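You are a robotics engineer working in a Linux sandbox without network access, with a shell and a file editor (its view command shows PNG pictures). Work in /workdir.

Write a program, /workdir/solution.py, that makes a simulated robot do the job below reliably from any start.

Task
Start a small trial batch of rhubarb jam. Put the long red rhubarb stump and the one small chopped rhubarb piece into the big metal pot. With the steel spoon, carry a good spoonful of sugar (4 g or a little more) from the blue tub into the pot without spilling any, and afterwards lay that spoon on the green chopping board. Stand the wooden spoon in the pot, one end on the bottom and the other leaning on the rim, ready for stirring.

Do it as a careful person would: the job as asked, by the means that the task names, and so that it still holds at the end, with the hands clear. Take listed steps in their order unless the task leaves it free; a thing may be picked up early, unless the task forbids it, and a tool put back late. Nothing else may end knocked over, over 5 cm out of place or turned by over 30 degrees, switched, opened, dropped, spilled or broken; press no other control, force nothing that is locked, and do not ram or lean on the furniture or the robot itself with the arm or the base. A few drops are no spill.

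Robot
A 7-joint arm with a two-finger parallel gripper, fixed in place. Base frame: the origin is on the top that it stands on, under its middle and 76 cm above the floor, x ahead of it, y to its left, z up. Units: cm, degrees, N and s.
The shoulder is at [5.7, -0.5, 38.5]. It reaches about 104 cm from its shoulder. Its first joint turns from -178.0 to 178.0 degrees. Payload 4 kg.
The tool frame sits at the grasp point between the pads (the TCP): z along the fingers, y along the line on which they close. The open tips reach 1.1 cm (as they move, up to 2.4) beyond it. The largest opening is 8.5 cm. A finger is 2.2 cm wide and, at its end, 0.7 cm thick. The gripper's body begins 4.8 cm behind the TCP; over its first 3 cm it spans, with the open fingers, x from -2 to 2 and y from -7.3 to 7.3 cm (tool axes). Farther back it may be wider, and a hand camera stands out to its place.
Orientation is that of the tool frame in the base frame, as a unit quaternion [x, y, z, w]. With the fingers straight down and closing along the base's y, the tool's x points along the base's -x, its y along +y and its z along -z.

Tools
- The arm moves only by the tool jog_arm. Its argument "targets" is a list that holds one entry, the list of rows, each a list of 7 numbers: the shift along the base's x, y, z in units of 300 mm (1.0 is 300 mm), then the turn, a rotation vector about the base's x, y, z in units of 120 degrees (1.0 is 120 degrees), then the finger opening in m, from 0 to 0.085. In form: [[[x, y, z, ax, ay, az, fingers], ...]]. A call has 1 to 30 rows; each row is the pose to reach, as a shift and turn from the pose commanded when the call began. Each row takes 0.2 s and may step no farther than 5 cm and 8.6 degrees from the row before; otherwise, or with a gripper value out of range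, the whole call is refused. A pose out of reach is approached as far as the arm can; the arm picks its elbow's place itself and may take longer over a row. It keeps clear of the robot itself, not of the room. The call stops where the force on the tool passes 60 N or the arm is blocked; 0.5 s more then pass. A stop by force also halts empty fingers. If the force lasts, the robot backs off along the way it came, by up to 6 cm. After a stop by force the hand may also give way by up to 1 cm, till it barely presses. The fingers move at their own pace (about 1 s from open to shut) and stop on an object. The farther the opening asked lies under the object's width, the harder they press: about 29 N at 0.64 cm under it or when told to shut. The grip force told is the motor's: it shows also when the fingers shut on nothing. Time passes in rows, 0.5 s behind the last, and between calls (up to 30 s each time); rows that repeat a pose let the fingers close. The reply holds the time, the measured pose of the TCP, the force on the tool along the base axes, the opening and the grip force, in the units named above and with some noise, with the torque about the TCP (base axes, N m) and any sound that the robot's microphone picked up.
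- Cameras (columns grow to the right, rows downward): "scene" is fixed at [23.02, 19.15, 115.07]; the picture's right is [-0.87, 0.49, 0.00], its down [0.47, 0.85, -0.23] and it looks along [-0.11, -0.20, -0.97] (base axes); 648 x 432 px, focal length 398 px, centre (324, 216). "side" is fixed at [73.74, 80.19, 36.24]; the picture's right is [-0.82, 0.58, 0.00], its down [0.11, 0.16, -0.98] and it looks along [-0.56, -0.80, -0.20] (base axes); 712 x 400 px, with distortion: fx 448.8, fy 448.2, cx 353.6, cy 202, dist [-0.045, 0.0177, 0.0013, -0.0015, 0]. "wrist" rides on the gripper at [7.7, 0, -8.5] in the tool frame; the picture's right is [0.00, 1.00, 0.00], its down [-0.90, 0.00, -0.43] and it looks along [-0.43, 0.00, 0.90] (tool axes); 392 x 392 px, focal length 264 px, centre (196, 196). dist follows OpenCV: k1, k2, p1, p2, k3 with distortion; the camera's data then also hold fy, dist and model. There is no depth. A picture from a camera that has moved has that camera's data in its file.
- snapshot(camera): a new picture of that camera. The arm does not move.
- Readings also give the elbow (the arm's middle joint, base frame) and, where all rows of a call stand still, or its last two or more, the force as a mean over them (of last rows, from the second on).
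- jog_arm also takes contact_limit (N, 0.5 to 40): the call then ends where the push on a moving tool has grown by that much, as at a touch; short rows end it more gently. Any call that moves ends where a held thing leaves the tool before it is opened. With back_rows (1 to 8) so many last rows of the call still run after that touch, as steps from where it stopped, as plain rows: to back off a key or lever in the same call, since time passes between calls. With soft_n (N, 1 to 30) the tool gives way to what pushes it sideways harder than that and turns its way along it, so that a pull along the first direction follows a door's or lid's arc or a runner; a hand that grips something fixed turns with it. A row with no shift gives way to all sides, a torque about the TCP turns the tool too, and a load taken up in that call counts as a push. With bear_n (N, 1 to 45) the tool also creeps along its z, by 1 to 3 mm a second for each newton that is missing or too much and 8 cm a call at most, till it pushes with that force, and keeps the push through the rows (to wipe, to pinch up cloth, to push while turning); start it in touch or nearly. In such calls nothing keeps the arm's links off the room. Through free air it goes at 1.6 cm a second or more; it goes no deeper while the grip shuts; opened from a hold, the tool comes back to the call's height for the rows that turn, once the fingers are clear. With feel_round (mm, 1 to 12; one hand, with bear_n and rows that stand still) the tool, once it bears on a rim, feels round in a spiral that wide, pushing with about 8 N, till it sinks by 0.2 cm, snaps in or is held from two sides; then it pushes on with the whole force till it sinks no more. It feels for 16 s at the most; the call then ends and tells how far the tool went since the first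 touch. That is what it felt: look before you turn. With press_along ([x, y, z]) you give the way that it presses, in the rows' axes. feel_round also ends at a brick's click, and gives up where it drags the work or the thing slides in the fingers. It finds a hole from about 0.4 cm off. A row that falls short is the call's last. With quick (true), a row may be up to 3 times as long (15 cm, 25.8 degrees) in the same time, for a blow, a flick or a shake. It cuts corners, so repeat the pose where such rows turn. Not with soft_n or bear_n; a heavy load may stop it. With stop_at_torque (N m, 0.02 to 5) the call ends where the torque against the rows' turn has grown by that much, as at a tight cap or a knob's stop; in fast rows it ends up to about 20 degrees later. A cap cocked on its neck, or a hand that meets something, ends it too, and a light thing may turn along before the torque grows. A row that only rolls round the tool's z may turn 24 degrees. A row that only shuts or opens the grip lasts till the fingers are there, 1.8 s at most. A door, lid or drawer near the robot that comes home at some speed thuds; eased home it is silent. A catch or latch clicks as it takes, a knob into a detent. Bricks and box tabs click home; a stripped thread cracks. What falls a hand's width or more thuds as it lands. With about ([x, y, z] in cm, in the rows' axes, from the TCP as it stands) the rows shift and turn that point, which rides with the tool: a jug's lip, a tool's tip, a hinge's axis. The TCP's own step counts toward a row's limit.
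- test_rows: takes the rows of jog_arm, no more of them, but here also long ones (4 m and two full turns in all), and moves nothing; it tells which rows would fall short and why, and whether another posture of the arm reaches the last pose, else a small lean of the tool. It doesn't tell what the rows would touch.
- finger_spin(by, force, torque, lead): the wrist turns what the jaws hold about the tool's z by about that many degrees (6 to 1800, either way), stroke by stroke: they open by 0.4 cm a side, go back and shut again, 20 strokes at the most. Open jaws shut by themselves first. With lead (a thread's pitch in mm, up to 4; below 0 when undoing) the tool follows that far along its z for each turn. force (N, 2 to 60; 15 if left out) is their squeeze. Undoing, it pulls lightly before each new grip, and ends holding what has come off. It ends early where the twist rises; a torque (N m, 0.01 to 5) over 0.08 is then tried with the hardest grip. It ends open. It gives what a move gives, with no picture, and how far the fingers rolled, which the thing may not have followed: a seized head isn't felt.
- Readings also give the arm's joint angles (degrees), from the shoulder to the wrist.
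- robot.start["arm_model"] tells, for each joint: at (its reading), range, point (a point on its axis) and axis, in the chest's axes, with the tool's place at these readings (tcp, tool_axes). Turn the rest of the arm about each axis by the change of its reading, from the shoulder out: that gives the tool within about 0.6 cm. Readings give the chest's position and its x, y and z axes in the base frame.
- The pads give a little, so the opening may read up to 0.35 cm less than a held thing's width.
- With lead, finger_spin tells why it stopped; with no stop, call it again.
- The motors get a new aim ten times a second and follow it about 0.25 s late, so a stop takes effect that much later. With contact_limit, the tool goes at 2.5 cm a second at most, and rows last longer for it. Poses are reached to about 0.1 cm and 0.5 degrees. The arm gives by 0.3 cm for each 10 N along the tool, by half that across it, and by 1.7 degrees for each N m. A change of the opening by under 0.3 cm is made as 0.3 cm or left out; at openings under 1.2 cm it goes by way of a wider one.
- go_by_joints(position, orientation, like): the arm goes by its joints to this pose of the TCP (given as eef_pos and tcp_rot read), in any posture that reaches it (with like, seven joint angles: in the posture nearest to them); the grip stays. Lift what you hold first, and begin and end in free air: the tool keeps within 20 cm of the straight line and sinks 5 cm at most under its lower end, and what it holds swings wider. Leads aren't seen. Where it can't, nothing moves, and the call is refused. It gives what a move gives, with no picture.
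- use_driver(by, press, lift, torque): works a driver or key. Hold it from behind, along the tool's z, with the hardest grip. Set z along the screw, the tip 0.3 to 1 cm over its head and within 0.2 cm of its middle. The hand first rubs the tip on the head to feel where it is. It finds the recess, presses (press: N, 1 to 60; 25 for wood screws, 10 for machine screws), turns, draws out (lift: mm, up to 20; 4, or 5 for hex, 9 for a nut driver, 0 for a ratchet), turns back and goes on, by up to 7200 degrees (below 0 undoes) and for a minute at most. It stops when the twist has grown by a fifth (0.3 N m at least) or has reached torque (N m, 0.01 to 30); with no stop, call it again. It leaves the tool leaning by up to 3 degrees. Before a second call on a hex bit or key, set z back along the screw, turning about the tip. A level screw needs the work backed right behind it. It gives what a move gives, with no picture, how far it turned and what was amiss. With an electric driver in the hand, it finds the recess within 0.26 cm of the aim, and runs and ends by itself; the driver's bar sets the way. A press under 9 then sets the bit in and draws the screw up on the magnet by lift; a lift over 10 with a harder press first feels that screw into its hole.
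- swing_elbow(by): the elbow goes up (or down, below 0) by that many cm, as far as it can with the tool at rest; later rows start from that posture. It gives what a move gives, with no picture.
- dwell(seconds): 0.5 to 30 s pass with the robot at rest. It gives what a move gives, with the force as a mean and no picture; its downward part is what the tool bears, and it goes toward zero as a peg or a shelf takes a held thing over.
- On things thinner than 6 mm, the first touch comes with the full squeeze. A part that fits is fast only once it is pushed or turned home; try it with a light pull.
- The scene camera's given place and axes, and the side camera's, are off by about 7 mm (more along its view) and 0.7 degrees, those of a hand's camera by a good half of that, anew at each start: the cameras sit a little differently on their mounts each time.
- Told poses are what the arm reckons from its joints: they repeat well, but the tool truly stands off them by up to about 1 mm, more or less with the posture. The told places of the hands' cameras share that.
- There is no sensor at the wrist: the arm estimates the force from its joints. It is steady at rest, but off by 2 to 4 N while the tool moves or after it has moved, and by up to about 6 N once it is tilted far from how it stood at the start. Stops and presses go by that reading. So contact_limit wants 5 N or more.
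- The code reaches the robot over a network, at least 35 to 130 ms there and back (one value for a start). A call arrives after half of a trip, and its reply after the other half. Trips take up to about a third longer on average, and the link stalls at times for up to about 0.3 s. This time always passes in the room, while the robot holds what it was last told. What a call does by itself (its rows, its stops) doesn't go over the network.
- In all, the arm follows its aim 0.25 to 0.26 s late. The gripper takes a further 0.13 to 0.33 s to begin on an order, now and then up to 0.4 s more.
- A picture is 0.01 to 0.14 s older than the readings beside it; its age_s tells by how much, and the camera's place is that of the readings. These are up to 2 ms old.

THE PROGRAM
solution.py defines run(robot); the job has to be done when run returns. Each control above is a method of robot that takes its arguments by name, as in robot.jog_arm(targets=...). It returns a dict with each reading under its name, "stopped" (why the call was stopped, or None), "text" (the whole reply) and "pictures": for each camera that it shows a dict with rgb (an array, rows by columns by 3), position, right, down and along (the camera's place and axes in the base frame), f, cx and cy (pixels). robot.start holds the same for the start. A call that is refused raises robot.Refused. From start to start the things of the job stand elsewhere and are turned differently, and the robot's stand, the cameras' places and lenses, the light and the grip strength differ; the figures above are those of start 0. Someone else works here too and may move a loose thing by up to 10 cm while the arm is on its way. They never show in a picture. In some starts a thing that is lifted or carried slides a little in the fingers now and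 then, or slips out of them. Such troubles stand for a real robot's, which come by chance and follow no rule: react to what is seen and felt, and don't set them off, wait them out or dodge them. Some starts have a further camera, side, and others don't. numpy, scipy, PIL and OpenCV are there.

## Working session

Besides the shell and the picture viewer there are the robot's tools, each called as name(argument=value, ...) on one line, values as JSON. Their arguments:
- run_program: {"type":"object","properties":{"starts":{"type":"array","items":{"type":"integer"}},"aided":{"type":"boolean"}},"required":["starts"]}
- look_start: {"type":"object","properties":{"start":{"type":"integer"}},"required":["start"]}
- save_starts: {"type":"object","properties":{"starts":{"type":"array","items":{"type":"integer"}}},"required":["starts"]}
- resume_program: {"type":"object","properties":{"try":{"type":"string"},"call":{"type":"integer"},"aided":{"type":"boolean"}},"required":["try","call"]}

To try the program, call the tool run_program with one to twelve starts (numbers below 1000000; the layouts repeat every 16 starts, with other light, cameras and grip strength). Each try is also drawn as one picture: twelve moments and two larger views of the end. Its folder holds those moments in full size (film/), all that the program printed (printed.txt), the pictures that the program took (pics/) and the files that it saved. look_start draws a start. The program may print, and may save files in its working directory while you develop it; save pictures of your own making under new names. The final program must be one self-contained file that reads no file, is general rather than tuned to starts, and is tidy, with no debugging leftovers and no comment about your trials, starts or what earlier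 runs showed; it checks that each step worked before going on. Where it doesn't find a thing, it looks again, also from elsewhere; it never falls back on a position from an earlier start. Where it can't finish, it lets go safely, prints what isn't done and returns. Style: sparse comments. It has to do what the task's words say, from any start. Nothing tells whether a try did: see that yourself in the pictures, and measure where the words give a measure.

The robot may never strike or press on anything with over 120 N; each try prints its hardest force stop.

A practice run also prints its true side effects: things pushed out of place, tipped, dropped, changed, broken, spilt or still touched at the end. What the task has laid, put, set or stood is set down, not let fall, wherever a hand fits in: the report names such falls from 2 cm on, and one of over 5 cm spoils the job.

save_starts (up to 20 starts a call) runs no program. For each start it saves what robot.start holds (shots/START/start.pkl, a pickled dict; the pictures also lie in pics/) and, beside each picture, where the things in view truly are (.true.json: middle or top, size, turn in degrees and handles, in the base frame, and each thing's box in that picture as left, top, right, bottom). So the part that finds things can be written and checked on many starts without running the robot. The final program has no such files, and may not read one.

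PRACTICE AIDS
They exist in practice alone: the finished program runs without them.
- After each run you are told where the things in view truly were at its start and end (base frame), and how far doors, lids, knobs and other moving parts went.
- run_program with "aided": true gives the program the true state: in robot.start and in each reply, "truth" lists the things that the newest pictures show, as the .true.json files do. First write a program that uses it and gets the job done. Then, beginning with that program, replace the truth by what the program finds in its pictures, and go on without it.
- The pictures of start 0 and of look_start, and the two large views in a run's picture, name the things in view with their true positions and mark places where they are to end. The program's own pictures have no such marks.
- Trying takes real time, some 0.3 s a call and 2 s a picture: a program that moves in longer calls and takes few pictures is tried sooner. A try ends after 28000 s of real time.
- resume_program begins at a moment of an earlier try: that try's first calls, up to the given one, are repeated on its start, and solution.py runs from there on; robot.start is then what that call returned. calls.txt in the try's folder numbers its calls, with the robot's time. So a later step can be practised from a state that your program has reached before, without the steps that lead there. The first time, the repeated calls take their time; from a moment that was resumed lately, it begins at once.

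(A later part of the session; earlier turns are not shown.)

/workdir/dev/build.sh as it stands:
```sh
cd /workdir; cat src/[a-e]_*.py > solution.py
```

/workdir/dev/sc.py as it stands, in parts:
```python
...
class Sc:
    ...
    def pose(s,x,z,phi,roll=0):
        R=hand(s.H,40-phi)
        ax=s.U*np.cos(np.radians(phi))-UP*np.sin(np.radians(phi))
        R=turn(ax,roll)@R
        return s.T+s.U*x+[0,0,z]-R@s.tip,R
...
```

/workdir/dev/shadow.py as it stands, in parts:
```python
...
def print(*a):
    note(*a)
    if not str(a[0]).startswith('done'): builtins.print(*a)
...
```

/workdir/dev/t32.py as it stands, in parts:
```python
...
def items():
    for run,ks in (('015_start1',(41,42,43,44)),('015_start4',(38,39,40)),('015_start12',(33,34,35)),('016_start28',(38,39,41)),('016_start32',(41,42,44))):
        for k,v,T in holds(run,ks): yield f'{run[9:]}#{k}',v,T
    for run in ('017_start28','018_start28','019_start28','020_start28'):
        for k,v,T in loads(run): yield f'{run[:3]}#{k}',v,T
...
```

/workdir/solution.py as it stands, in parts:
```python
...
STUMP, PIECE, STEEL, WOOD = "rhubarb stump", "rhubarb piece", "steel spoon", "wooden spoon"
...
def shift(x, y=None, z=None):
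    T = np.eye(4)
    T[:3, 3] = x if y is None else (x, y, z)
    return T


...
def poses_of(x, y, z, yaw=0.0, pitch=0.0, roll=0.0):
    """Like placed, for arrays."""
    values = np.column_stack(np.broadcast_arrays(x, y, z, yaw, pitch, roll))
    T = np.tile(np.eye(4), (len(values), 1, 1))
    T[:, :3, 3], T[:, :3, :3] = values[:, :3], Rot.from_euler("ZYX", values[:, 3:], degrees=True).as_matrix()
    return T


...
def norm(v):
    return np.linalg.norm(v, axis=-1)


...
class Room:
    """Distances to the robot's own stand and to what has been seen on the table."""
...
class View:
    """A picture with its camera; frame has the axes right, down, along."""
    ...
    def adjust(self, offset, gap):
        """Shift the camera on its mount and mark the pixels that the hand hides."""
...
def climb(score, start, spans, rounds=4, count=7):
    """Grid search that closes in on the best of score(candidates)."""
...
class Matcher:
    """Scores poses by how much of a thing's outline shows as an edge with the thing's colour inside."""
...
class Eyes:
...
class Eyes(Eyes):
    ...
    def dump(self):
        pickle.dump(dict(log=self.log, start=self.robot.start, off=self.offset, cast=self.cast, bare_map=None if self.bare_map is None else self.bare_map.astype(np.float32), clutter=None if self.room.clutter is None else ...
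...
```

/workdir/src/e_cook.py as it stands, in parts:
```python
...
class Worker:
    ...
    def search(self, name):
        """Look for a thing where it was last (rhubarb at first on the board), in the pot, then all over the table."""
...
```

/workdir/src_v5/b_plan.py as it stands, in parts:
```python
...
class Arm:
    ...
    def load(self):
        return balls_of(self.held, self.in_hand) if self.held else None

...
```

```bash
cd /workdir && for f in $(grep -l "hold gap 0\.[234]" runs/*/shadow.txt); do echo == $f; grep -E "hold gap|setback|steel spoon  |load" $f | cut -c1-150 | tail -14; done; echo; ls runs/*/shadow.txt | wc -l; cat runs/*/shadow.txt | grep -c "^about"
```

```text
== runs/038_start88/shadow.txt
   34/113 hold gap 0.93 change [-0.01  0.36  0.05] -0.4 roll 16 true centre [(array([ 0.02, -0.03,  0.96]), 16)]
   36/119 hold gap 0.28 change [-3.49  0.79 -1.03] 10.3 roll 19 true centre [(array([3.08, 0.26, 2.38]), 77)]
setback: the steel spoon has slid in the fingers
   37/120 hold gap 0.28 change [ 0.02 -0.    0.02] -0.0 roll 0 true centre [(array([3.05, 0.26, 2.37]), 77)]
   38/134 steel spoon     0.58 dx -0.07 dy  0.11 dz  0.60 yaw   -1.7 [ 3.14 13.58]
setback: no clear way for the arm
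   39/137 steel spoon     0.72 dx -0.17 dy  0.14 dz  0.60 yaw   -1.7 [0.11 0.03]
   40/139 steel spoon     0.69 dx  0.03 dy  0.02 dz  0.60 yaw   -1.7 [0.23 0.03]
   41/155 steel spoon     0.77 dx -0.09 dy  0.17 dz  0.10 yaw    0.4 [0.4  1.79]
   42/157 steel spoon     0.82 dx -0.12 dy  0.11 dz  0.10 yaw    0.4 [0.06 0.  ]
   43/162 hold gap 0.93 change [-0.    0.03  0.  ] -0.0 roll 1 true centre [(array([0.16, 0.03, 0.93]), 3)]
   45/169 hold gap 0.87 change [-0.29  0.03 -0.12] 2.0 roll 1 true centre [(array([0.12, 0.02, 0.82]), 2)]
   46/174 hold gap 0.87 change [-0.32 -0.   -0.19] 1.0 roll 0 true centre [(array([0.05, 0.02, 0.93]), 2)]
   46/174 load 6.3
== runs/049_start188/shadow.txt
    0/4   steel spoon     0.71 dx  0.18 dy -0.26 dz  0.00 yaw    0.5 
   24/59  steel spoon     0.79 dx -0.07 dy -0.02 dz  0.00 yaw    0.7 [0.34 0.23]
   25/61  steel spoon     0.62 dx -0.18 dy -0.02 dz  0.50 yaw    2.2 [8.38 0.5 ]
setback: the steel spoon has been moved
   26/65  steel spoon     0.72 dx -0.01 dy -0.04 dz  0.50 yaw    1.1 [0.17 1.09]
   27/67  steel spoon     0.73 dx -0.08 dy -0.10 dz  0.50 yaw    0.9 [0.09 0.23]
   28/72  hold gap 0.9 change [-0.01 -0.45  0.08] -0.6 roll -19 true centre [(array([0.08, 0.05, 0.81]), 17)]
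   30/79  hold gap 0.27 change [-1.83 -0.44 -0.63] 3.4 roll -15 true centre [(array([1.76, 0.09, 1.38]), 69)]
== runs/052_start193/shadow.txt
setback: the steel spoon slipped out of the fingers
   26/70  steel spoon     0.67 dx -0.39 dy  0.28 dz  0.50 yaw    0.8 [5.42 1.01]
   27/73  steel spoon     0.60 dx -0.00 dy  0.30 dz  0.50 yaw   -0.2 [0.39 1.09]
   28/75  steel spoon     0.57 dx -0.01 dy  0.05 dz  0.50 yaw    1.2 [0.26 1.5 ]
   29/91  steel spoon     0.68 dx  0.23 dy  0.26 dz  0.50 yaw    2.4 [0.18 0.48]
   30/93  steel spoon     0.69 dx  0.06 dy  0.15 dz  0.50 yaw    2.2 [0.2  0.25]
   31/98  hold gap 0.93 change [-0.01 -0.33  0.04] -0.3 roll -14 true centre [(array([-0.09, -0.05,  0.96]), 14)]
   33/104 hold gap 0.87 change [-0.   -0.07  0.  ] -0.0 roll -3 true centre [(array([-0.  , -0.1 ,  0.91]), 3)]
   34/110 hold gap 0.87 change [0. 0. 0.] -0.0 roll 0 true centre [(array([-0.03, -0.05,  0.9 ]), 4)]
   34/110 load 5.0
   35/111 hold gap 0.87 change [0. 0. 0.] -0.0 roll 0 true centre [(array([-0.03, -0.05,  0.8 ]), 4)]
   36/117 hold gap 0.27 change [-1.33  1.39 -0.  ] -3.0 roll 52 true centre [(array([ 1.04, -0.7 ,  1.9 ]), 71)]
   36/117 load 0.9
   37/118 hold gap 0.27 change [ 0.03 -0.    0.01] 0.6 roll 0 true centre [(array([ 1.  , -0.68,  1.9 ]), 71)]
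== runs/052_start194/shadow.txt
   26/74  steel spoon     0.68 dx  0.05 dy -0.09 dz  0.60 yaw   -1.3 [9.19 1.55]
   27/77  steel spoon     0.74 dx  0.23 dy -0.05 dz  0.60 yaw   -0.9 [0.18 0.38]
   28/79  steel spoon     0.70 dx  0.20 dy -0.02 dz  0.60 yaw   -0.6 [0.05 0.25]
   29/95  steel spoon     0.70 dx  0.11 dy -0.05 dz  0.60 yaw   -1.3 [0.16 0.65]
   30/97  steel spoon     0.70 dx  0.14 dy -0.06 dz  0.60 yaw   -1.2 [0.03 0.02]
setback: the steel spoon slipped out of the fingers
   31/106 steel spoon     0.67 dx  0.21 dy -0.05 dz  0.60 yaw   -1.3 [8.62 4.7 ]
   32/108 steel spoon     0.71 dx  0.13 dy -0.02 dz  0.60 yaw   -1.1 [0.08 0.18]
   33/110 steel spoon     0.69 dx  0.25 dy -0.01 dz  0.60 yaw   -1.1 [0.12 0.  ]
   34/115 hold gap 0.86 change [-0.01  0.32  0.04] -0.3 roll 14 true centre [(array([-0.26, -0.04,  0.97]), 17)]
   36/120 hold gap 0.83 change [-0.92 -0.09 -0.43] 2.9 roll -3 true centre [(array([0.74, 0.12, 1.32]), 13)]
   37/126 hold gap 0.29 change [-2.7   0.87 -0.49] 8.0 roll 24 true centre [(array([3.01, 0.37, 2.43]), 80)]
   37/126 load 2.5
   38/127 hold gap 0.29 change [0.06 0.01 0.09] 0.4 roll 0 true centre [(array([2.92, 0.38, 2.37]), 80)]

139
177
```

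```bash
cd /workdir && head -20 runs/052_start194/shadow.txt | cut -c1-150; cat dev/walltest.py dev/inject.py dev/build_inject.sh
```

```text
  offset [ 0.12 -0.12 -0.32] cast [ 0.07 -0.1   0.  ]
    0/4   pot             0.72 dx  0.05 dy -0.01 dz  0.00 yaw   -1.0 
    0/4   sugar tub       0.51 dx  0.02 dy  0.03 
    0/4   chopping board  0.70 dx -0.10 dy  0.05 dz  0.00 yaw    0.1 
    0/4   wooden spoon    0.70 dx  0.19 dy  0.07 dz  0.00 yaw    0.0 
    0/4   steel spoon     0.76 dx -0.19 dy -0.03 dz  0.00 yaw   -1.1 
   21/52  sugar tub       0.86 dx -0.06 dy  0.03 [0.09 0.  ]
  level 10.014397928622923
   24/60  steel spoon     0.80 dx -0.19 dy  0.01 dz  0.00 yaw   -0.1 [0.04 1.05]
   25/62  steel spoon     0.81 dx -0.18 dy -0.06 dz  0.00 yaw   -0.0 [0.08 0.03]
setback: the steel spoon slipped out of the fingers
   26/74  steel spoon     0.68 dx  0.05 dy -0.09 dz  0.60 yaw   -1.3 [9.19 1.55]
   27/77  steel spoon     0.74 dx  0.23 dy -0.05 dz  0.60 yaw   -0.9 [0.18 0.38]
   28/79  steel spoon     0.70 dx  0.20 dy -0.02 dz  0.60 yaw   -0.6 [0.05 0.25]
   29/95  steel spoon     0.70 dx  0.11 dy -0.05 dz  0.60 yaw   -1.3 [0.16 0.65]
   30/97  steel spoon     0.70 dx  0.14 dy -0.06 dz  0.60 yaw   -1.2 [0.03 0.02]
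setback: the steel spoon slipped out of the fingers
   31/106 steel spoon     0.67 dx  0.21 dy -0.05 dz  0.60 yaw   -1.3 [8.62 4.7 ]
   32/108 steel spoon     0.71 dx  0.13 dy -0.02 dz  0.60 yaw   -1.1 [0.08 0.18]
   33/110 steel spoon     0.69 dx  0.25 dy -0.01 dz  0.60 yaw   -1.1 [0.12 0.  ]


class Cook(Cook):
    def drag_free(self, name, grips):
        rel = lambda: (self.things[name] - self.things[POT])[:2, 3]
        note('DRAG', name, rel(), norm(rel()).round(1)); super().drag_free(name, grips); note('  meant to', rel(), norm(rel()).round(1))
def run(robot):
    rng = np.random.default_rng(int(abs(np.asarray(robot.start['pictures']['wrist']['rgb'], float).sum())) % 100000)
    c = Cook(robot); c.attempt(c.survey)
    send = c.arm.send
    def loud(poses, **k):
        a = c.arm.pose; send(poses, **k)
        if k: note('   send', k, 'from', (a @ [0, 0, 2.35, 1])[:3], 'to', (c.arm.pose @ [0, 0, 2.35, 1])[:3], 'z axis', a[:3, 2], c.arm.robot.last['force'], c.arm.stopped)
    c.arm.send = loud
    def drop(name, r):
        c.need(POT, *(RHUBARB if name == STUMP else [name]))
        if c.arm.held != name: c.take_rhubarb(name)
        a = rng.uniform(0, 360); t = rng.uniform(-25, 25)
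        keys, _ = c.approach(POT, lambda pot: [(0, [c.hand_for(placed(*(pot[:2, 3] + r * heading(a)), z, a + 90 + t + k)) for z in (28, 17)], None) for k in (0, 180)])
        c.arm.jog(keys); c.room.lost[name] = c.arm.pose @ c.arm.in_hand; c.room.left_spots[name].append(c.room.lost[name][:2, 3]); c.arm.held = None; c.arm.fingers(OPEN); note('DROPPED', name, round(a))
    for name, r in ((STUMP, 8.3), (PIECE, 9.3)):
        c.attempt(drop, name, r)
        if not c.attempt(c.add_rhubarb, name): print('FAILED', name); c.attempt(c.let_go)


import os, re
class Dropper:
    """Opens the fingers for a moment after a chosen time of carrying."""
    def __init__(s, robot):
        s.robot = robot; s.arm = None; s.carried = {}; s.clock = 0
        seed = int(abs(np.asarray(robot.start['pictures']['wrist']['rgb'], float).sum())) % 100000
        rng = np.random.default_rng(seed)
        s.plan = {n: list(rng.uniform(a, b, c).round(1)) for n, (a, b, c) in DROPS.items()}
        note('drop plan', s.plan)
    def __getattr__(s, n): return getattr(s.robot, n)
    def due(s, span):
        h = s.arm.held if s.arm else None
        if not h or not s.plan.get(h) or s.arm.grams: return None
        t = s.carried.get(h, 0); s.carried[h] = t + span
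        if t + span < s.plan[h][0]: return None
        s.carried[h] = 0
        return max(0, s.plan[h].pop(0) - t) / span
    def jog_arm(s, targets, **k):
        rows = [list(r) for r in targets[0]]; share = None if k else s.due(0.2 * len(rows) + 0.5)
        if share is None: return s.robot.jog_arm(targets=targets, **k)
        i = min(int(share * len(rows)), len(rows) - 1); rows = rows[:26]; i = min(i, 25); rows += [list(rows[-1]) for _ in range(4)]; rows = rows[:i + 3]
        for r in rows[i:i + 4]: r[6] = (s.arm.gap + 1.0) / 100
        note('DROP', s.arm.held, 'in jog at', (s.arm.pose[:3, 3] + 30 * np.array(rows[min(i + 2, len(rows) - 1)][:3])).round(1))
        s.robot.jog_arm(targets=[rows]); return s.robot.jog_arm(targets=[[[0] * 7] * 3])
    def go_by_joints(s, position, orientation, like):
        share = s.due(1.5 + abs(like - s.arm.q).max() / 30)
        if share is None: return s.robot.go_by_joints(position=position, orientation=orientation, like=like)
        q = s.arm.q + share * (like - s.arm.q); T = s.arm.kin.forward(q)[2][0]
        s.robot.go_by_joints(position=T[:3, 3].tolist(), like=q.tolist(), orientation=Rot.from_matrix(T[:3, :3]).as_quat().tolist())
        note('DROP', s.arm.held, 'in travel at', T[:3, 3].round(1))
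        v = s.arm.kin.forward(like)[2][0][:3, 3] - T[:3, 3]; v = v / max(norm(v), 1e-6) * 2 / 30
        s.robot.jog_arm(targets=[[[*(v * k).tolist(), 0, 0, 0, (s.arm.gap + 1.0) / 100] for k in (1, 2, 3)]])
        return s.robot.jog_arm(targets=[[[0] * 7] * 3])
class Cook(Cook):
    def __init__(self, robot):
        d = Dropper(robot); super().__init__(d); d.arm = self.arm
    def drag_free(self, name, grips):
        note('DRAG', name, (np.linalg.inv(self.things[POT]) @ self.things[name])[:3, 3]); super().drag_free(name, grips); note('  dragged to', (np.linalg.inv(self.things[POT]) @ self.things[name])[:3, 3])
    def search(self, name):
        self.lost_count = getattr(self, 'lost_count', 0)
        if self.lost_count >= 2: raise Setback('given up')
        try: super().search(name)
        except Setback:
            self.lost_count += 1; raise
    def attempt(self, step, *a):
        self.lost_count = 0
        if step.__name__ in SKIP: return True
        if not super().attempt(step, *a):
            print('FAILED', step.__name__, a); super().attempt(self.let_go)
        return True
cd /workdir; cat src/[a-d]_*.py dev/shadow.py src/e_cook.py dev/inject.py > solution.py; echo "DROPS = $1" >> solution.py; echo "SKIP = '$2'" >> solution.py; python -c "import solution"
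```

```bash
cd /workdir && python3 - <<'EOF'
import glob,re
rows=[]
for f in sorted(glob.glob('runs/*/shadow.txt')):
    L=open(f).read().splitlines(); fresh=False; dz=None; cur=None
    for l in L:
        m=re.search(r'steel spoon +[\d.]+ dx.*dz +(-?[\d.]+)',l)
        if m: fresh=True; dz=float(m[1]); cur=None
        m=re.search(r'hold gap ([\d.]+) .*roll (-?\d+) true centre .*, (\d+)\)\]',l)
        if m:
            if fresh: cur=dict(f=f[5:-11],dz=dz,roll=int(m[2]),tilt=int(m[3]),seq=[]); rows.append(cur); fresh=False
            if cur: cur['seq'].append(f'{m[1]}/{m[2]}/{m[3]}')
        m=re.search(r'load ([\d.]+)',l)
        if m and cur: cur['seq'].append('L'+m[1])
        if 'setback' in l and cur: cur['seq'].append(l[9:40])
print(len(rows))
for r in rows:
    if abs(r['roll'])>=5 or abs(r['dz'])>0.25 and abs(r['dz'])<0.75: print(r['f'],r['dz'],r['roll'],r['tilt'],' '.join(r['seq']))
import collections
print(sorted(collections.Counter(abs(r['roll']) for r in rows).items()))
EOF
```

```text
142
024_start59 0.5 -13 14 0.92/-13/14
024_start62 0.5 -15 13 0.92/-15/13
024_start62 0.5 -16 13 0.92/-16/13
024_start62 0.5 -18 17 0.92/-18/17 the steel spoon has slid in the 0.92/0/17
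024_start63 0.6 15 17 0.91/15/17
024_start63 0.6 14 17 0.91/14/17
024_start63 0.6 11 16 0.91/11/16 the steel spoon has slid in the 0.91/0/16
024_start63 0.6 13 17 0.91/13/17
028_start58 0.6 14 17 0.88/14/17
028_start58 0.6 14 17 0.92/14/17
028_start58 0.6 14 18 0.92/14/18 the steel spoon has slid in the 0.92/1/18
028_start62 0.6 14 17 0.92/14/17
036_start71 0.6 16 23 0.88/16/23
036_start73 0.6 15 17 0.92/15/17
037_start108 0.6 14 17 0.91/14/17
037_start108 0.6 16 17 0.91/16/17
037_start108 0.6 17 17 0.91/17/17 the steel spoon has slid in the 0.91/0/17
037_start108 0.6 15 17 0.91/15/17
037_start75 0.6 13 16 0.92/13/16 the steel spoon slipped out of 
037_start75 0.7 -15 14 0.92/-15/14
037_start75 0.5 -16 14 0.96/-16/14
037_start76 0.6 14 17 0.93/14/17
037_start76 0.6 14 17 0.88/14/17
038_start86 0.5 -15 14 0.92/-15/14 0.92/-5/2 0.88/0/3 L1.8
038_start88 0.6 16 16 0.93/16/16 0.28/19/77 the steel spoon has slid in the 0.28/0/77
046_start118 0.5 -14 14 0.92/-14/14 0.92/-2/1 0.92/0/2 L4.1
047_start137 0.6 14 17 0.92/14/17 0.92/1/4 0.92/0/2 L0.0 0.92/0/4 L3.1 0.92/0/3 L3.3
047_start141 0.6 17 17 0.92/17/17 0.89/2/4 0.89/0/2 L0.1 0.89/0/2 L5.2 0.89/0/3 L6.0
048_start157 0.5 -14 14 0.92/-14/14 0.92/-1/1 0.92/0/1 L0.1 0.92/0/2 L1.8 0.88/0/6 L2.6
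049_start173 0.6 17 17 0.88/17/17 0.88/-1/1 0.88/0/2 L5.9 0.88/0/2 0.88/0/3 L4.7 0.88/0/3 0.88/0/3 L4.7 0.88/0/3 0.88/0/4 L3.8
049_start188 0.5 -19 17 0.9/-19/17 0.27/-15/69
052_start193 0.5 -14 14 0.93/-14/14 0.87/-3/3 0.87/0/4 L5.0 0.87/0/4 0.27/52/71 L0.9 0.27/0/71
052_start194 0.6 14 17 0.86/14/17 0.83/-3/13 0.29/24/80 L2.5 0.29/0/80
[(0, 27), (1, 52), (2, 26), (3, 4), (11, 1), (13, 3), (14, 13), (15, 6), (16, 5), (17, 3), (18, 1), (19, 1)]
```

```bash
cd /workdir && for r in 024_start62 028_start58 037_start108 038_start88; do echo == $r; grep -n "in_hand = moved\|self.roll\|best\[4\]\|abs(roll)" runs/$r/solution.py | cut -c1-170; done; echo; grep -E "hold gap|setback|steel spoon  " runs/037_start108/shadow.txt | cut -c1-140; grep -E "hold gap|setback|steel spoon  " runs/037_start75/shadow.txt | cut -c1-140;  grep -E "hold gap|setback|steel spoon  " runs/037_start76/shadow.txt | cut -c1-140
```

```text
== 024_start62
915:        self.arm.in_hand = moved((best * [slid, 0, slid, slid, 1]).clip(-35, 35)[None])[0]
1317:        return 24 < lean < 56 and abs(roll) < 9 and -5 < hand[0, 3] < 1.5
== 028_start58
740:        self.roll = 0
943:            self.roll = best[4].clip(-35, 35)  # a spoon on its edge is laid down half righted, and then falls flat
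944:        self.arm.in_hand = moved(np.array([[*best[:4] * [slid, 0, slid, slid], self.roll]]))[0]
1404:        return 24 < lean < 56 and abs(roll) < 9 and -5 < hand[0, 3] < 1.5
== 037_start108
741:        self.roll = 0
948:            self.roll = best[4].clip(-35, 35)  # a spoon on its edge is laid down half righted, and then falls flat
949:        self.arm.in_hand = moved(np.array([[*best[:4] * [slid, 0, slid, slid], self.roll]]))[0]
1416:        return 24 < lean < 56 and abs(roll) < 9 and -5 < hand[0, 3] < 1.5
== 038_start88
741:        self.roll = 0
948:            self.roll = best[4].clip(-35, 35)  # a spoon on its edge is laid down half righted, and then falls flat
949:        self.arm.in_hand = moved(np.array([[*best[:4] * [slid, 0, slid, slid], self.roll]]))[0]
1416:        return 24 < lean < 56 and abs(roll) < 21 and -5 < hand[0, 3] < 1.5

    0/4   steel spoon     0.75 dx  0.07 dy -0.11 dz  0.00 yaw    0.7 
   24/59  steel spoon     0.79 dx -0.11 dy -0.01 dz  0.00 yaw    0.7 [0.2  0.03]
   25/61  steel spoon     0.83 dx -0.12 dy  0.02 dz  0.00 yaw    0.5 [0.04 0.26]
   26/66  hold gap 0.91 change [-0.   -0.03  0.  ] -0.0 roll -1 true centre [(array([ 0.09, -0.04,  0.88]), 0)]
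setback: the steel spoon slipped out of the fingers
   27/71  steel spoon     0.73 dx  0.07 dy -0.08 dz  0.60 yaw   -1.6 [13.39  0.18]
   28/73  steel spoon     0.68 dx  0.02 dy -0.03 dz  0.60 yaw   -1.7 [0.07 0.1 ]
   29/75  steel spoon     0.66 dx -0.13 dy -0.03 dz  0.60 yaw   -1.7 [0.15 0.02]
   30/80  hold gap 0.91 change [-0.01  0.32  0.04] -0.3 roll 14 true centre [(array([ 0.09, -0.05,  0.98]), 17)]
   31/92  steel spoon     0.63 dx -0.07 dy -0.04 dz  0.60 yaw   -2.2 [0.33 2.04]
   32/94  steel spoon     0.66 dx -0.03 dy -0.07 dz  0.60 yaw   -2.9 [0.05 0.67]
   33/99  hold gap 0.91 change [-0.01  0.36  0.05] -0.4 roll 16 true centre [(array([ 0.04, -0.05,  0.94]), 17)]
   34/111 steel spoon     0.66 dx -0.15 dy -0.05 dz  0.60 yaw   -1.2 [0.27 1.27]
   35/113 steel spoon     0.66 dx -0.11 dy -0.05 dz  0.60 yaw   -1.9 [0.04 0.66]
   37/124 hold gap 0.91 change [-0.01  0.39  0.06] -0.5 roll 17 true centre [(array([ 0.1 , -0.2 ,  0.93]), 17)]
setback: the steel spoon has slid in the fingers
   38/125 hold gap 0.91 change [0. 0. 0.] 0.0 roll 0 true centre [(array([ 0.1 , -0.2 ,  0.93]), 17)]
   39/138 steel spoon     0.62 dx -0.11 dy -0.11 dz  0.60 yaw   -1.4 [0.36 1.71]
   40/140 steel spoon     0.65 dx -0.17 dy -0.12 dz  0.60 yaw   -2.0 [0.06 0.64]
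   41/145 hold gap 0.91 change [-0.01  0.34  0.04] -0.4 roll 15 true centre [(array([ 0.18, -0.07,  0.92]), 17)]
   42/157 steel spoon     0.78 dx -0.13 dy -0.06 dz  0.10 yaw   -0.6 [0.13 0.64]
   43/159 steel spoon     0.80 dx -0.13 dy -0.04 dz  0.10 yaw   -0.5 [0.02 0.16]
   44/164 hold gap 0.91 change [-0.    0.03  0.  ] -0.0 roll 1 true centre [(array([ 0.13, -0.06,  0.9 ]), 4)]
   46/169 hold gap 0.83 change [-0.74 -0.02 -0.28] 2.8 roll -1 true centre [(array([ 0.13, -0.03,  0.87]), 3)]
   47/174 hold gap 0.8 change [-0.62 -0.   -0.28] 1.9 roll 0 true centre [(array([ 0.07, -0.04,  0.91]), 2)]
    0/4   steel spoon     0.76 dx  0.02 dy  0.07 dz  0.00 yaw   -0.2 
   24/61  steel spoon     0.66 dx -0.10 dy  0.09 dz  0.00 yaw   -1.2 [0.13 1.04]
   25/63  steel spoon     0.70 dx -0.25 dy -0.02 dz  0.00 yaw   -1.2 [0.18 0.05]
setback: the steel spoon slipped out of the fingers
   26/72  steel spoon     0.70 dx -0.15 dy  0.03 dz  0.60 yaw   -1.8 [4.91 0.66]
   27/76  steel spoon     0.57 dx -0.07 dy  0.09 dz  0.60 yaw   -1.4 [0.1  0.41]
   28/78  steel spoon     0.63 dx -0.20 dy  0.10 dz  0.60 yaw   -0.9 [0.12 0.48]
   29/83  hold gap 0.92 change [-0.01  0.31  0.04] -0.3 roll 13 true centre [(array([ 0.11, -0.06,  0.95]), 16)]
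setback: the steel spoon slipped out of the fingers
   30/94  steel spoon     0.69 dx -0.09 dy -0.11 dz  0.60 yaw   -2.0 [4.93 5.07]
   31/96  steel spoon     0.67 dx -0.03 dy -0.07 dz  0.60 yaw   -1.8 [0.07 0.26]
   32/98  steel spoon     0.67 dx -0.03 dy -0.07 dz  0.60 yaw   -2.0 [0.   0.26]
setback: the steel spoon slipped out of the fingers
   33/106 steel spoon     0.76 dx -0.04 dy -0.19 dz  0.50 yaw   -1.0 [7.02 1.48]
   34/108 steel spoon     0.71 dx -0.01 dy -0.13 dz  0.50 yaw   -1.3 [0.07 0.26]
   35/110 steel spoon     0.70 dx -0.07 dy -0.09 dz  0.50 yaw   -1.2 [0.07 0.04]
setback: the steel spoon slipped out of the fingers
   36/119 steel spoon     0.63 dx -0.04 dy -0.00 dz  0.70 yaw    1.6 
   57/168 steel spoon     0.65 dx -0.00 dy -0.10 dz  0.70 yaw    1.0 [0.11 0.61]
   58/170 steel spoon     0.64 dx  0.16 dy -0.00 dz  0.70 yaw    1.4 [0.19 0.43]
   59/175 hold gap 0.92 change [-0.04 -0.34 -0.02] 1.7 roll -15 true centre [(array([-0.11, -0.05,  1.34]), 14)]
   60/187 steel spoon     0.68 dx -0.14 dy -0.08 dz  0.50 yaw    1.7 [0.36 1.93]
   61/189 steel spoon     0.68 dx -0.15 dy  0.00 dz  0.50 yaw    1.9 [0.08 0.23]
   62/194 hold gap 0.96 change [-0.01 -0.37  0.05] -0.4 roll -16 true centre [(array([ 0.08, -0.03,  0.91]), 14)]
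   63/206 steel spoon     0.73 dx -0.13 dy -0.06 dz  0.50 yaw    1.5 [0.26 1.45]
   64/208 steel spoon     0.68 dx  0.07 dy  0.02 dz  0.50 yaw    1.9 [0.21 0.41]
setback: the steel spoon slipped out of the fingers
   65/217 steel spoon     0.74 dx -0.11 dy -0.15 dz  0.60 yaw   -1.1 [7.09 4.96]
   66/219 steel spoon     0.75 dx -0.15 dy -0.11 dz  0.60 yaw   -1.3 [0.06 0.23]
   67/221 steel spoon     0.66 dx -0.08 dy -0.03 dz  0.60 yaw   -1.1 [0.1  0.23]
   68/238 steel spoon     0.81 dx -0.20 dy -0.12 dz  0.10 yaw   -0.0 [ 1.19 21.23]
   69/241 steel spoon     0.84 dx -0.13 dy -0.11 dz  0.10 yaw   -0.3 [0.07 0.23]
   70/243 steel spoon     0.81 dx -0.12 dy -0.07 dz  0.10 yaw   -0.0 [0.04 0.23]
   71/248 hold gap 0.92 change [-0.    0.06  0.  ] -0.0 roll 2 true centre [(array([ 0.14, -0.  ,  0.86]), 5)]
   73/255 hold gap 0.92 change [-0.   -0.03  0.  ] -0.0 roll -1 true centre [(array([-0.04, -0.02,  0.84]), 2)]
   74/260 hold gap 0.92 change [0. 0. 0.] -0.0 roll 0 true centre [(array([0.03, 0.05, 0.91]), 4)]
    0/5   steel spoon     0.70 dx  0.08 dy -0.01 dz  0.00 yaw    0.6 
   24/60  steel spoon     0.76 dx  0.12 dy  0.15 dz  0.00 yaw    0.6 [0.16 0.  ]
   25/62  steel spoon     0.47 NOT FOUND dx  0.19 dy -0.09 dz  0.60 yaw   -2.2 
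   26/65  steel spoon     0.67 dx  0.14 dy  0.14 dz  0.60 yaw   -1.1 [5.65 2.31]
setback: the steel spoon has been moved
   27/68  steel spoon     0.67 dx  0.08 dy  0.09 dz  0.60 yaw   -1.2 [0.07 0.03]
   28/70  steel spoon     0.66 dx  0.07 dy -0.01 dz  0.60 yaw   -1.6 [0.1  0.42]
   29/75  hold gap 0.93 change [-0.01  0.32  0.04] -0.3 roll 14 true centre [(array([-0.04, -0.15,  0.97]), 17)]
   30/87  steel spoon     0.62 dx  0.03 dy  0.11 dz  0.60 yaw   -1.4 [0.24 2.41]
   31/89  steel spoon     0.65 dx  0.03 dy -0.02 dz  0.60 yaw   -1.9 [0.13 0.46]
   32/94  hold gap 0.88 change [-0.01  0.32  0.04] -0.3 roll 14 true centre [(array([-0.1 , -0.09,  0.95]), 17)]
   33/106 steel spoon     0.76 dx  0.08 dy  0.13 dz  0.10 yaw   -0.8 [0.12 0.9 ]
   34/108 steel spoon     0.76 dx  0.05 dy  0.09 dz  0.10 yaw   -0.7 [0.05 0.13]
   36/119 hold gap 0.93 change [-0.   -0.03  0.  ] -0.0 roll -1 true centre [(array([-0.09, -0.13,  0.86]), 3)]
   37/124 hold gap 0.93 change [0. 0. 0.] 0.0 roll 0 true centre [(array([-0.02, -0.08,  0.85]), 5)]
```

```bash
cd /workdir && python3 - <<'EOF'
import pickle,glob,numpy as np
# tilt of the lying spoon before and after each lay, from the truth in the logs
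for f in sorted(glob.glob('runs/0[2-5]*/log.pkl')):
    try: D=pickle.load(open(f,'rb'))
    except Exception as e: continue
    seq=[]
    for e in D['log']:
        t=[x for x in e['truth'] if x['name']=='spoon']
        if not t: continue
        s=('H' if e['held']=='steel spoon' else 'l')+str(t[0].get('tilt'))
        if not seq or seq[-1]!=s: seq.append(s)
    if any(s[0]=='l' and 8<float(s[1:])<30 for s in seq): print(f[5:-8],' '.join(seq))
EOF
```

```text
021_start53 l0 H2 l14 H12 l14 H14 H20 H23 H24 H86 H84 H85 H86 H85 l88
022_start56 l0 H0 H4 H5 H4 H5 l17
023_start59 l0 l2 l0 H0 H2 H5 H9 H13 l14
023_start60 l0 H2 l14
024_start59 l0 l14 H14 l4 H3 H6 l14 H8 l14
024_start60 l0 H1 l14
024_start62 l0 l14 H13 l14 H13 l14 H17 l17 l4 H4 H3 H4 H3 H2 l4
024_start63 l0 l17 H17 l17 H17 l17 H16 l17 H17 l4 H3 H2 H3 H5 H4 l4
028_start58 l0 l17 H17 l17 H17 l17 H18 l17 l0 H0 H4 H2 H3 H2 H4 H2 l0
028_start61 l0 l14 l17 l4 H3 H2 H1 l0
028_start62 l0 l17 l14 l17 H17 l0 H0 H2 H3 H0 H2 H3 H2 l4
036_start71 l0 l17 H23 l14 l0 H0 H8 H3 H2 H1 l0
036_start73 l0 l17 H17 l0 H0 H2 H3 H0 l0
037_start108 l0 H0 l17 H17 l17 H17 l17 H17 l17 H17 l4 H4 H3 H2
037_start75 l0 l17 H16 l17 l10 l14 H14 l14 H14 l14 l17 l4 H5 H2 H4
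037_start76 l0 l17 H17 l17 H17 l4 H3 H5
038_start86 l0 l14 l17 l14 H14 H2 H3
038_start88 l0 l17 l14 l17 H16 H77 l17 l4 H3 H2
046_start118 l0 l14 H14 H1 H2
047_start137 l0 l4 l17 H17 H4 H2 H4 H3
047_start141 l0 l17 H17 H4 H2 H3
048_start157 l0 l17 l14 H14 H1 H2 H6
049_start173 l0 l17 H17 H1 H2 H3 H4
049_start188 l0 l14 H17 H69
050_start188 l0 H0 H2 H9 H4 H5 H20 l17
051_start188 l14 l0 H0 H4 H2 H7 H4 H7 H1 l16
052_start193 l0 l14 H14 H3 H4 H71
052_start194 l0 l17 H17 H13 H80
```

```bash
cd /workdir && cat dev/replay.py dev/ed.py && cat src/c_view.py | sed -n 1,75p && cat dev/mockall.sh && nproc
```

```text
exec(open('/workdir/dev/mock.py').read().rsplit("if __name__",1)[0])
def replay(run,k,things=None):
    d=pickle.load(open(f'/workdir/runs/{run}/log.pkl','rb')); e=d['log'][k]
    r=Mock(int(run.split('start')[1])%16); r.start=d['start']; r.kin=Kinematics(r.start); r.q=e['q'].copy(); r.gap=e['gap']; r.clutter=d['clutter']
    c=Cook(r); c.things.update(things or d['log'][min(k+1,len(d['log'])-1)]['things']); r.world.update({k:v.copy() for k,v in c.things.items()})
    c.room.clutter=cKDTree(d['clutter']); c.eyes.bare_map=d.get('bare_map'); c.arm.note(r.reply())
    return c,r,d
def sub(p, pairs):
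    s=open(p).read()
    for a,b in pairs:
        assert s.count(a)==1,(s.count(a),a)
        s=s.replace(a,b)
    open(p,'w').write(s)
def cut(p,a,b,new):
    s=open(p).read(); i=s.index(a); j=s.index(b,i); open(p,'w').write(s[:i]+new+s[j:])
A,B,C,D,E=('/workdir/src/'+n for n in ('a_geom.py','b_plan.py','c_view.py','d_eyes.py','e_cook.py'))


class View:
    """A picture with its camera; frame has the axes right, down, along."""

    def __init__(self, picture, mount=np.eye(4)):
        self.rgb = np.asarray(picture["rgb"], np.float32)
        self.frame = shift(np.array(picture["position"], float))
        axes = np.column_stack([picture[k] for k in ("right", "down", "along")])
        self.frame[:3, :3] = Rot.from_matrix(axes).as_matrix()
        self.focal = np.array([picture["f"], picture.get("fy", picture["f"])], float)
        self.centre = np.array([picture["cx"], picture["cy"]], float) - 0.5
        self.hand = self.frame @ np.linalg.inv(mount)
        self.usable = np.ones(self.rgb.shape[:2], np.uint8)
        self.depth = np.full(self.rgb.shape[:2], np.nan, np.float32)

    @property
    def eye(self):
        return self.frame[:3, 3]

    def project(self, p):
        local = (p - self.eye) @ self.frame[:3, :3]
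        return local[..., :2] / local[..., 2:].clip(0.5) * self.focal + self.centre

    def rays(self, uv):
        flat = (uv - self.centre) / self.focal
        return np.concatenate([flat, np.ones_like(flat[..., :1])], -1) @ self.frame[:3, :3].T

    def covered_by(self, corners):
        """The pixels behind the convex body with these corners."""
        mask = np.zeros(self.usable.shape, np.uint8)
        corners = corners[(corners - self.eye) @ self.frame[:3, 2] > 0.5]
        if len(corners):
            cv2.fillConvexPoly(mask, cv2.convexHull(self.project(corners).astype(np.int32)), 1)
        return mask > 0

    def adjust(self, offset, gap):
        """Shift the camera on its mount and mark the pixels that the hand hides."""
        self.frame[:3, 3] += self.hand[:3, :3] @ offset
        self.usable[:] = 1
        for side in (-1, 1):
            tip = 1.4 + (FINGER_REACH - 1.1) * np.sqrt(max(0, 1 - (gap / OPEN) ** 2))
            pad = box((-1.3, 1.3), (gap / 2 - 0.15, gap / 2 + 1.1), (-3, tip))
            link = np.vstack([box((-2, 2), (gap / 2 + 0.3, gap / 2 + 2.6), (tip - 5.5, tip - 4.2)),
                              box((-2, 2), (1.2, 6), (-6, -5.5))])
            back = np.vstack([box((-1, 1), (gap / 2, gap / 2 + 1.6), (tip - 1.2, tip - 1)), link])
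            for part in (pad, link, back, box((-2, 2), (0, 4), (-6, -4.6))):
                self.usable[self.covered_by(apply(self.hand, part * [1, side, 1]))] = 0


def box(*spans):
    return np.array(list(itertools.product(*spans)), float)


def sample(image, uv, outside=0):
    """The image's values at any array of pixel places."""
    flat = uv.reshape(-1, 2).astype(np.float32)
    grid = np.resize(flat, (len(flat) // 1024 + 1, 1024, 2))
    values = cv2.remap(image, grid, None, cv2.INTER_LINEAR, borderValue=(outside,) * 4)
    return values.reshape(-1, *image.shape[2:])[:len(flat)].reshape(uv.shape[:-1] + image.shape[2:])


def blur(image, sigma):
    return cv2.GaussianBlur(image, (0, 0), sigma)


def climb(score, start, spans, rounds=4, count=7):
    """Grid search that closes in on the best of score(candidates)."""
    best, spans = np.array(start, float), np.array(spans, float)
    for n in np.broadcast_to(count, rounds):
        candidates = best + box(*[np.linspace(-s, s, n if s else 1) for s in spans])
        values = score(candidates)
        best, spans = candidates[values.argmax()], spans * 2.4 / (n - 1)
    return best, values.max()

cd /workdir; export OMP_NUM_THREADS=1 OPENBLAS_NUM_THREADS=1
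python dev/mock.py 0 1 2 3 4 5 6 7 > /tmp/m1.txt 2>&1 &
python dev/mock.py 8 9 10 11 12 13 14 15 > /tmp/m2.txt 2>&1; wait; cat /tmp/m1.txt /tmp/m2.txt | grep -v '^done:' | grep -v '^about' | uniq -c
2
```

```bash
cd /workdir && sh dev/build.sh && cat > dev/roll1.py <<'EOF'
import sys, pickle, glob
exec(open('/workdir/solution.py').read())
class A: pass
out=[]
files=sorted(glob.glob('/workdir/runs/0[2-5]*/log.pkl'))
for f in files[int(sys.argv[1])::2]:
    try: d=pickle.load(open(f,'rb'))
    except Exception: continue
    if 'cast' not in d: continue
    arm=A(); arm.held=None; arm.pose=shift(np.array(d['start']['eef_pos'],float)); arm.pose[:3,:3]=Rot.from_quat(d['start']['tcp_rot']).as_matrix()
    robot=A(); robot.start=d['start']; room=Room(); eyes=Eyes(robot,arm,room); eyes.offset=d['off']; eyes.cast=d['cast']
    if d.get('clutter') is not None and len(d['clutter']): room.clutter=cKDTree(d['clutter'])
    for k,e in enumerate(d['log'][:-1]):
        t=[x for x in e['truth'] if x['name']=='spoon']
        if not t or e['held'] or k<21 or not any(u[0]=='find' and u[1]==STEEL for u in e['use']): continue
        T=d['log'][k+1]['things'].get(STEEL, e['things'].get(STEEL))
        if T is None or norm(T[:2,3]-t[0]['centre'][:2])>1: continue
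        room.things.clear(); room.things.update(e['things']); room.things[STEEL]=T
        v=View(e['view'],eyes.mount); v.adjust(eyes.offset,e['gap'])
        sight=eyes.sight(v,STEEL); res={}
        for tol in (0.17,0.1):
            m=Matcher(STEEL,[sight],T,tol)
            for roll in (-15,0,15):
                res[tol,roll]=climb(lambda c: m(T@poses_of(c[:,0],c[:,1],0,c[:,2],0,roll)),(0,roll/50,0),(0.3,0.4,3),3,(7,5,5))[1]
        out.append(dict(f=f,k=k,tilt=t[0]['tilt'],dist=norm(v.eye-T[:3,3]),z=T[2,3],res=res,eye=(np.linalg.inv(T)@[*v.eye,1])[:3]))
pickle.dump(out,open(f'/tmp/roll{sys.argv[1]}.pkl','wb'))
EOF
export OMP_NUM_THREADS=1; time (python3 dev/roll1.py 0 & python3 dev/roll1.py 1; wait)
python3 - <<'EOF'
import pickle,numpy as np,collections
R=pickle.load(open('/tmp/roll0.pkl','rb'))+pickle.load(open('/tmp/roll1.pkl','rb'))
print(len(R),collections.Counter(r['tilt'] for r in R))
for tol in (0.17,0.1):
  for lo,hi in ((0,22),(22,30),(30,99)):
    C=collections.Counter()
    for r in R:
        if not lo<=r['dist']<hi: continue
        true={14:-15,17:15,16:15}.get(r['tilt'],0 if r['tilt']<6 else None)
        if true is None: continue
        C[true,max((-15,0,15),key=lambda a:r['res'][tol,a])]+=1
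    print(tol,lo,hi,sorted(C.items()))
EOF
```

```text
1169 Counter({0: 816, 14: 107, 4: 101, 17: 93, 177: 43, 10: 3, 2: 2, 5: 2, 1: 1, 3: 1})
0.17 0 22 [((-15, -15), 20), ((0, -15), 6), ((0, 0), 158), ((0, 15), 3), ((15, -15), 1), ((15, 0), 1), ((15, 15), 30)]
0.17 22 30 [((-15, -15), 3), ((0, 0), 9), ((15, 15), 2)]
0.17 30 99 [((-15, -15), 74), ((-15, 0), 9), ((-15, 15), 1), ((0, -15), 172), ((0, 0), 491), ((0, 15), 35), ((15, 15), 59)]
0.1 0 22 [((-15, -15), 20), ((0, -15), 6), ((0, 0), 158), ((0, 15), 3), ((15, 0), 1), ((15, 15), 31)]
0.1 22 30 [((-15, -15), 3), ((0, 0), 9), ((15, 15), 2)]
0.1 30 99 [((-15, -15), 74), ((-15, 0), 9), ((-15, 15), 1), ((0, -15), 172), ((0, 0), 490), ((0, 15), 36), ((15, 15), 59)]
real	0m49.222s
user	1m25.132s
sys	0m2.006s
```

```bash
cd /workdir && python3 - <<'EOF'
import pickle,numpy as np,collections
R=pickle.load(open('/tmp/roll0.pkl','rb'))+pickle.load(open('/tmp/roll1.pkl','rb'))
print(collections.Counter(r['f'][14:-8] for r in R if r['tilt']>100))
for tol in (0.17,0.1):
  for true,ts in ((0,(0,1,2,3,4,5)),(-15,(14,)),(15,(17,))):
    S=[r for r in R if r['dist']<22 and r['tilt'] in ts]
    m=np.array([max(r['res'][tol,-15],r['res'][tol,15])-r['res'][tol,0] for r in S])
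    print(tol,true,np.sort(m).round(2)[[0,1,2,3,4,5,6,7,8,9]] if true else np.sort(m).round(2)[-14:])
for r in R:
    true={14:-15,17:15,16:15}.get(r['tilt'],0 if r['tilt']<6 else None)
    if r['dist']<22 and true is not None and true!=max((-15,0,15),key=lambda a:r['res'][0.1,a]): print(r['f'][14:-8],r['k'],r['tilt'],r['z'],r['eye'].round(1),[round(r['res'][0.1,a],2) for a in (-15,0,15)])
EOF
```

```text
Counter({'028_start60': 43})
0.17 0 [-0.01 -0.01 -0.01 -0.   -0.    0.    0.    0.    0.    0.    0.    0.01
  0.01  0.04]
0.17 -15 [0.04 0.07 0.08 0.09 0.09 0.1  0.11 0.11 0.11 0.11]
0.17 15 [-0.    0.01  0.04  0.04  0.07  0.08  0.1   0.11  0.11  0.12]
0.1 0 [-0.03 -0.01 -0.   -0.   -0.    0.    0.    0.    0.    0.    0.01  0.01
  0.03  0.04]
0.1 -15 [0.06 0.1  0.12 0.12 0.13 0.14 0.14 0.14 0.15 0.15]
0.1 15 [-0.    0.01  0.04  0.04  0.11  0.11  0.12  0.13  0.13  0.13]
021_start51 35 0 0.0 [-12.3   0.3  13.8] [np.float64(0.56), np.float64(0.56), np.float64(0.48)]
022_start57 35 0 0.05032195756277513 [-12.5  -4.   14.2] [np.float64(0.13), np.float64(0.09), np.float64(0.08)]
024_start61 576 0 0.03384117322414815 [ 1.5  1.7 17.6] [np.float64(0.03), np.float64(0.03), np.float64(0.02)]
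037_start77 25 0 0.031110962997242364 [-5.2 -7.  16. ] [np.float64(0.02), np.float64(0.02), np.float64(0.03)]
052_start189 25 0 0.09228006504587327 [-5.3 -6.5 15.5] [np.float64(0.02), np.float64(0.02), np.float64(0.03)]
022_start53 38 4 0.0919993966541588 [ 3.3 -8.4 16.7] [np.float64(0.0), np.float64(0.01), np.float64(0.01)]
037_start78 25 0 0.023951754941321735 [ 5.8  3.  15.2] [np.float64(0.07), np.float64(0.06), np.float64(0.06)]
038_start83 25 0 0.0 [-12.7   0.1  13.7] [np.float64(0.59), np.float64(0.56), np.float64(0.48)]
046_start125 25 0 0.008220136663971367 [-5.9 -6.6 17. ] [np.float64(0.03), np.float64(0.02), np.float64(0.02)]
052_start194 28 17 0.08944986728882842 [ 5.9  3.4 16.2] [np.float64(0.06), np.float64(0.06), np.float64(0.05)]
```

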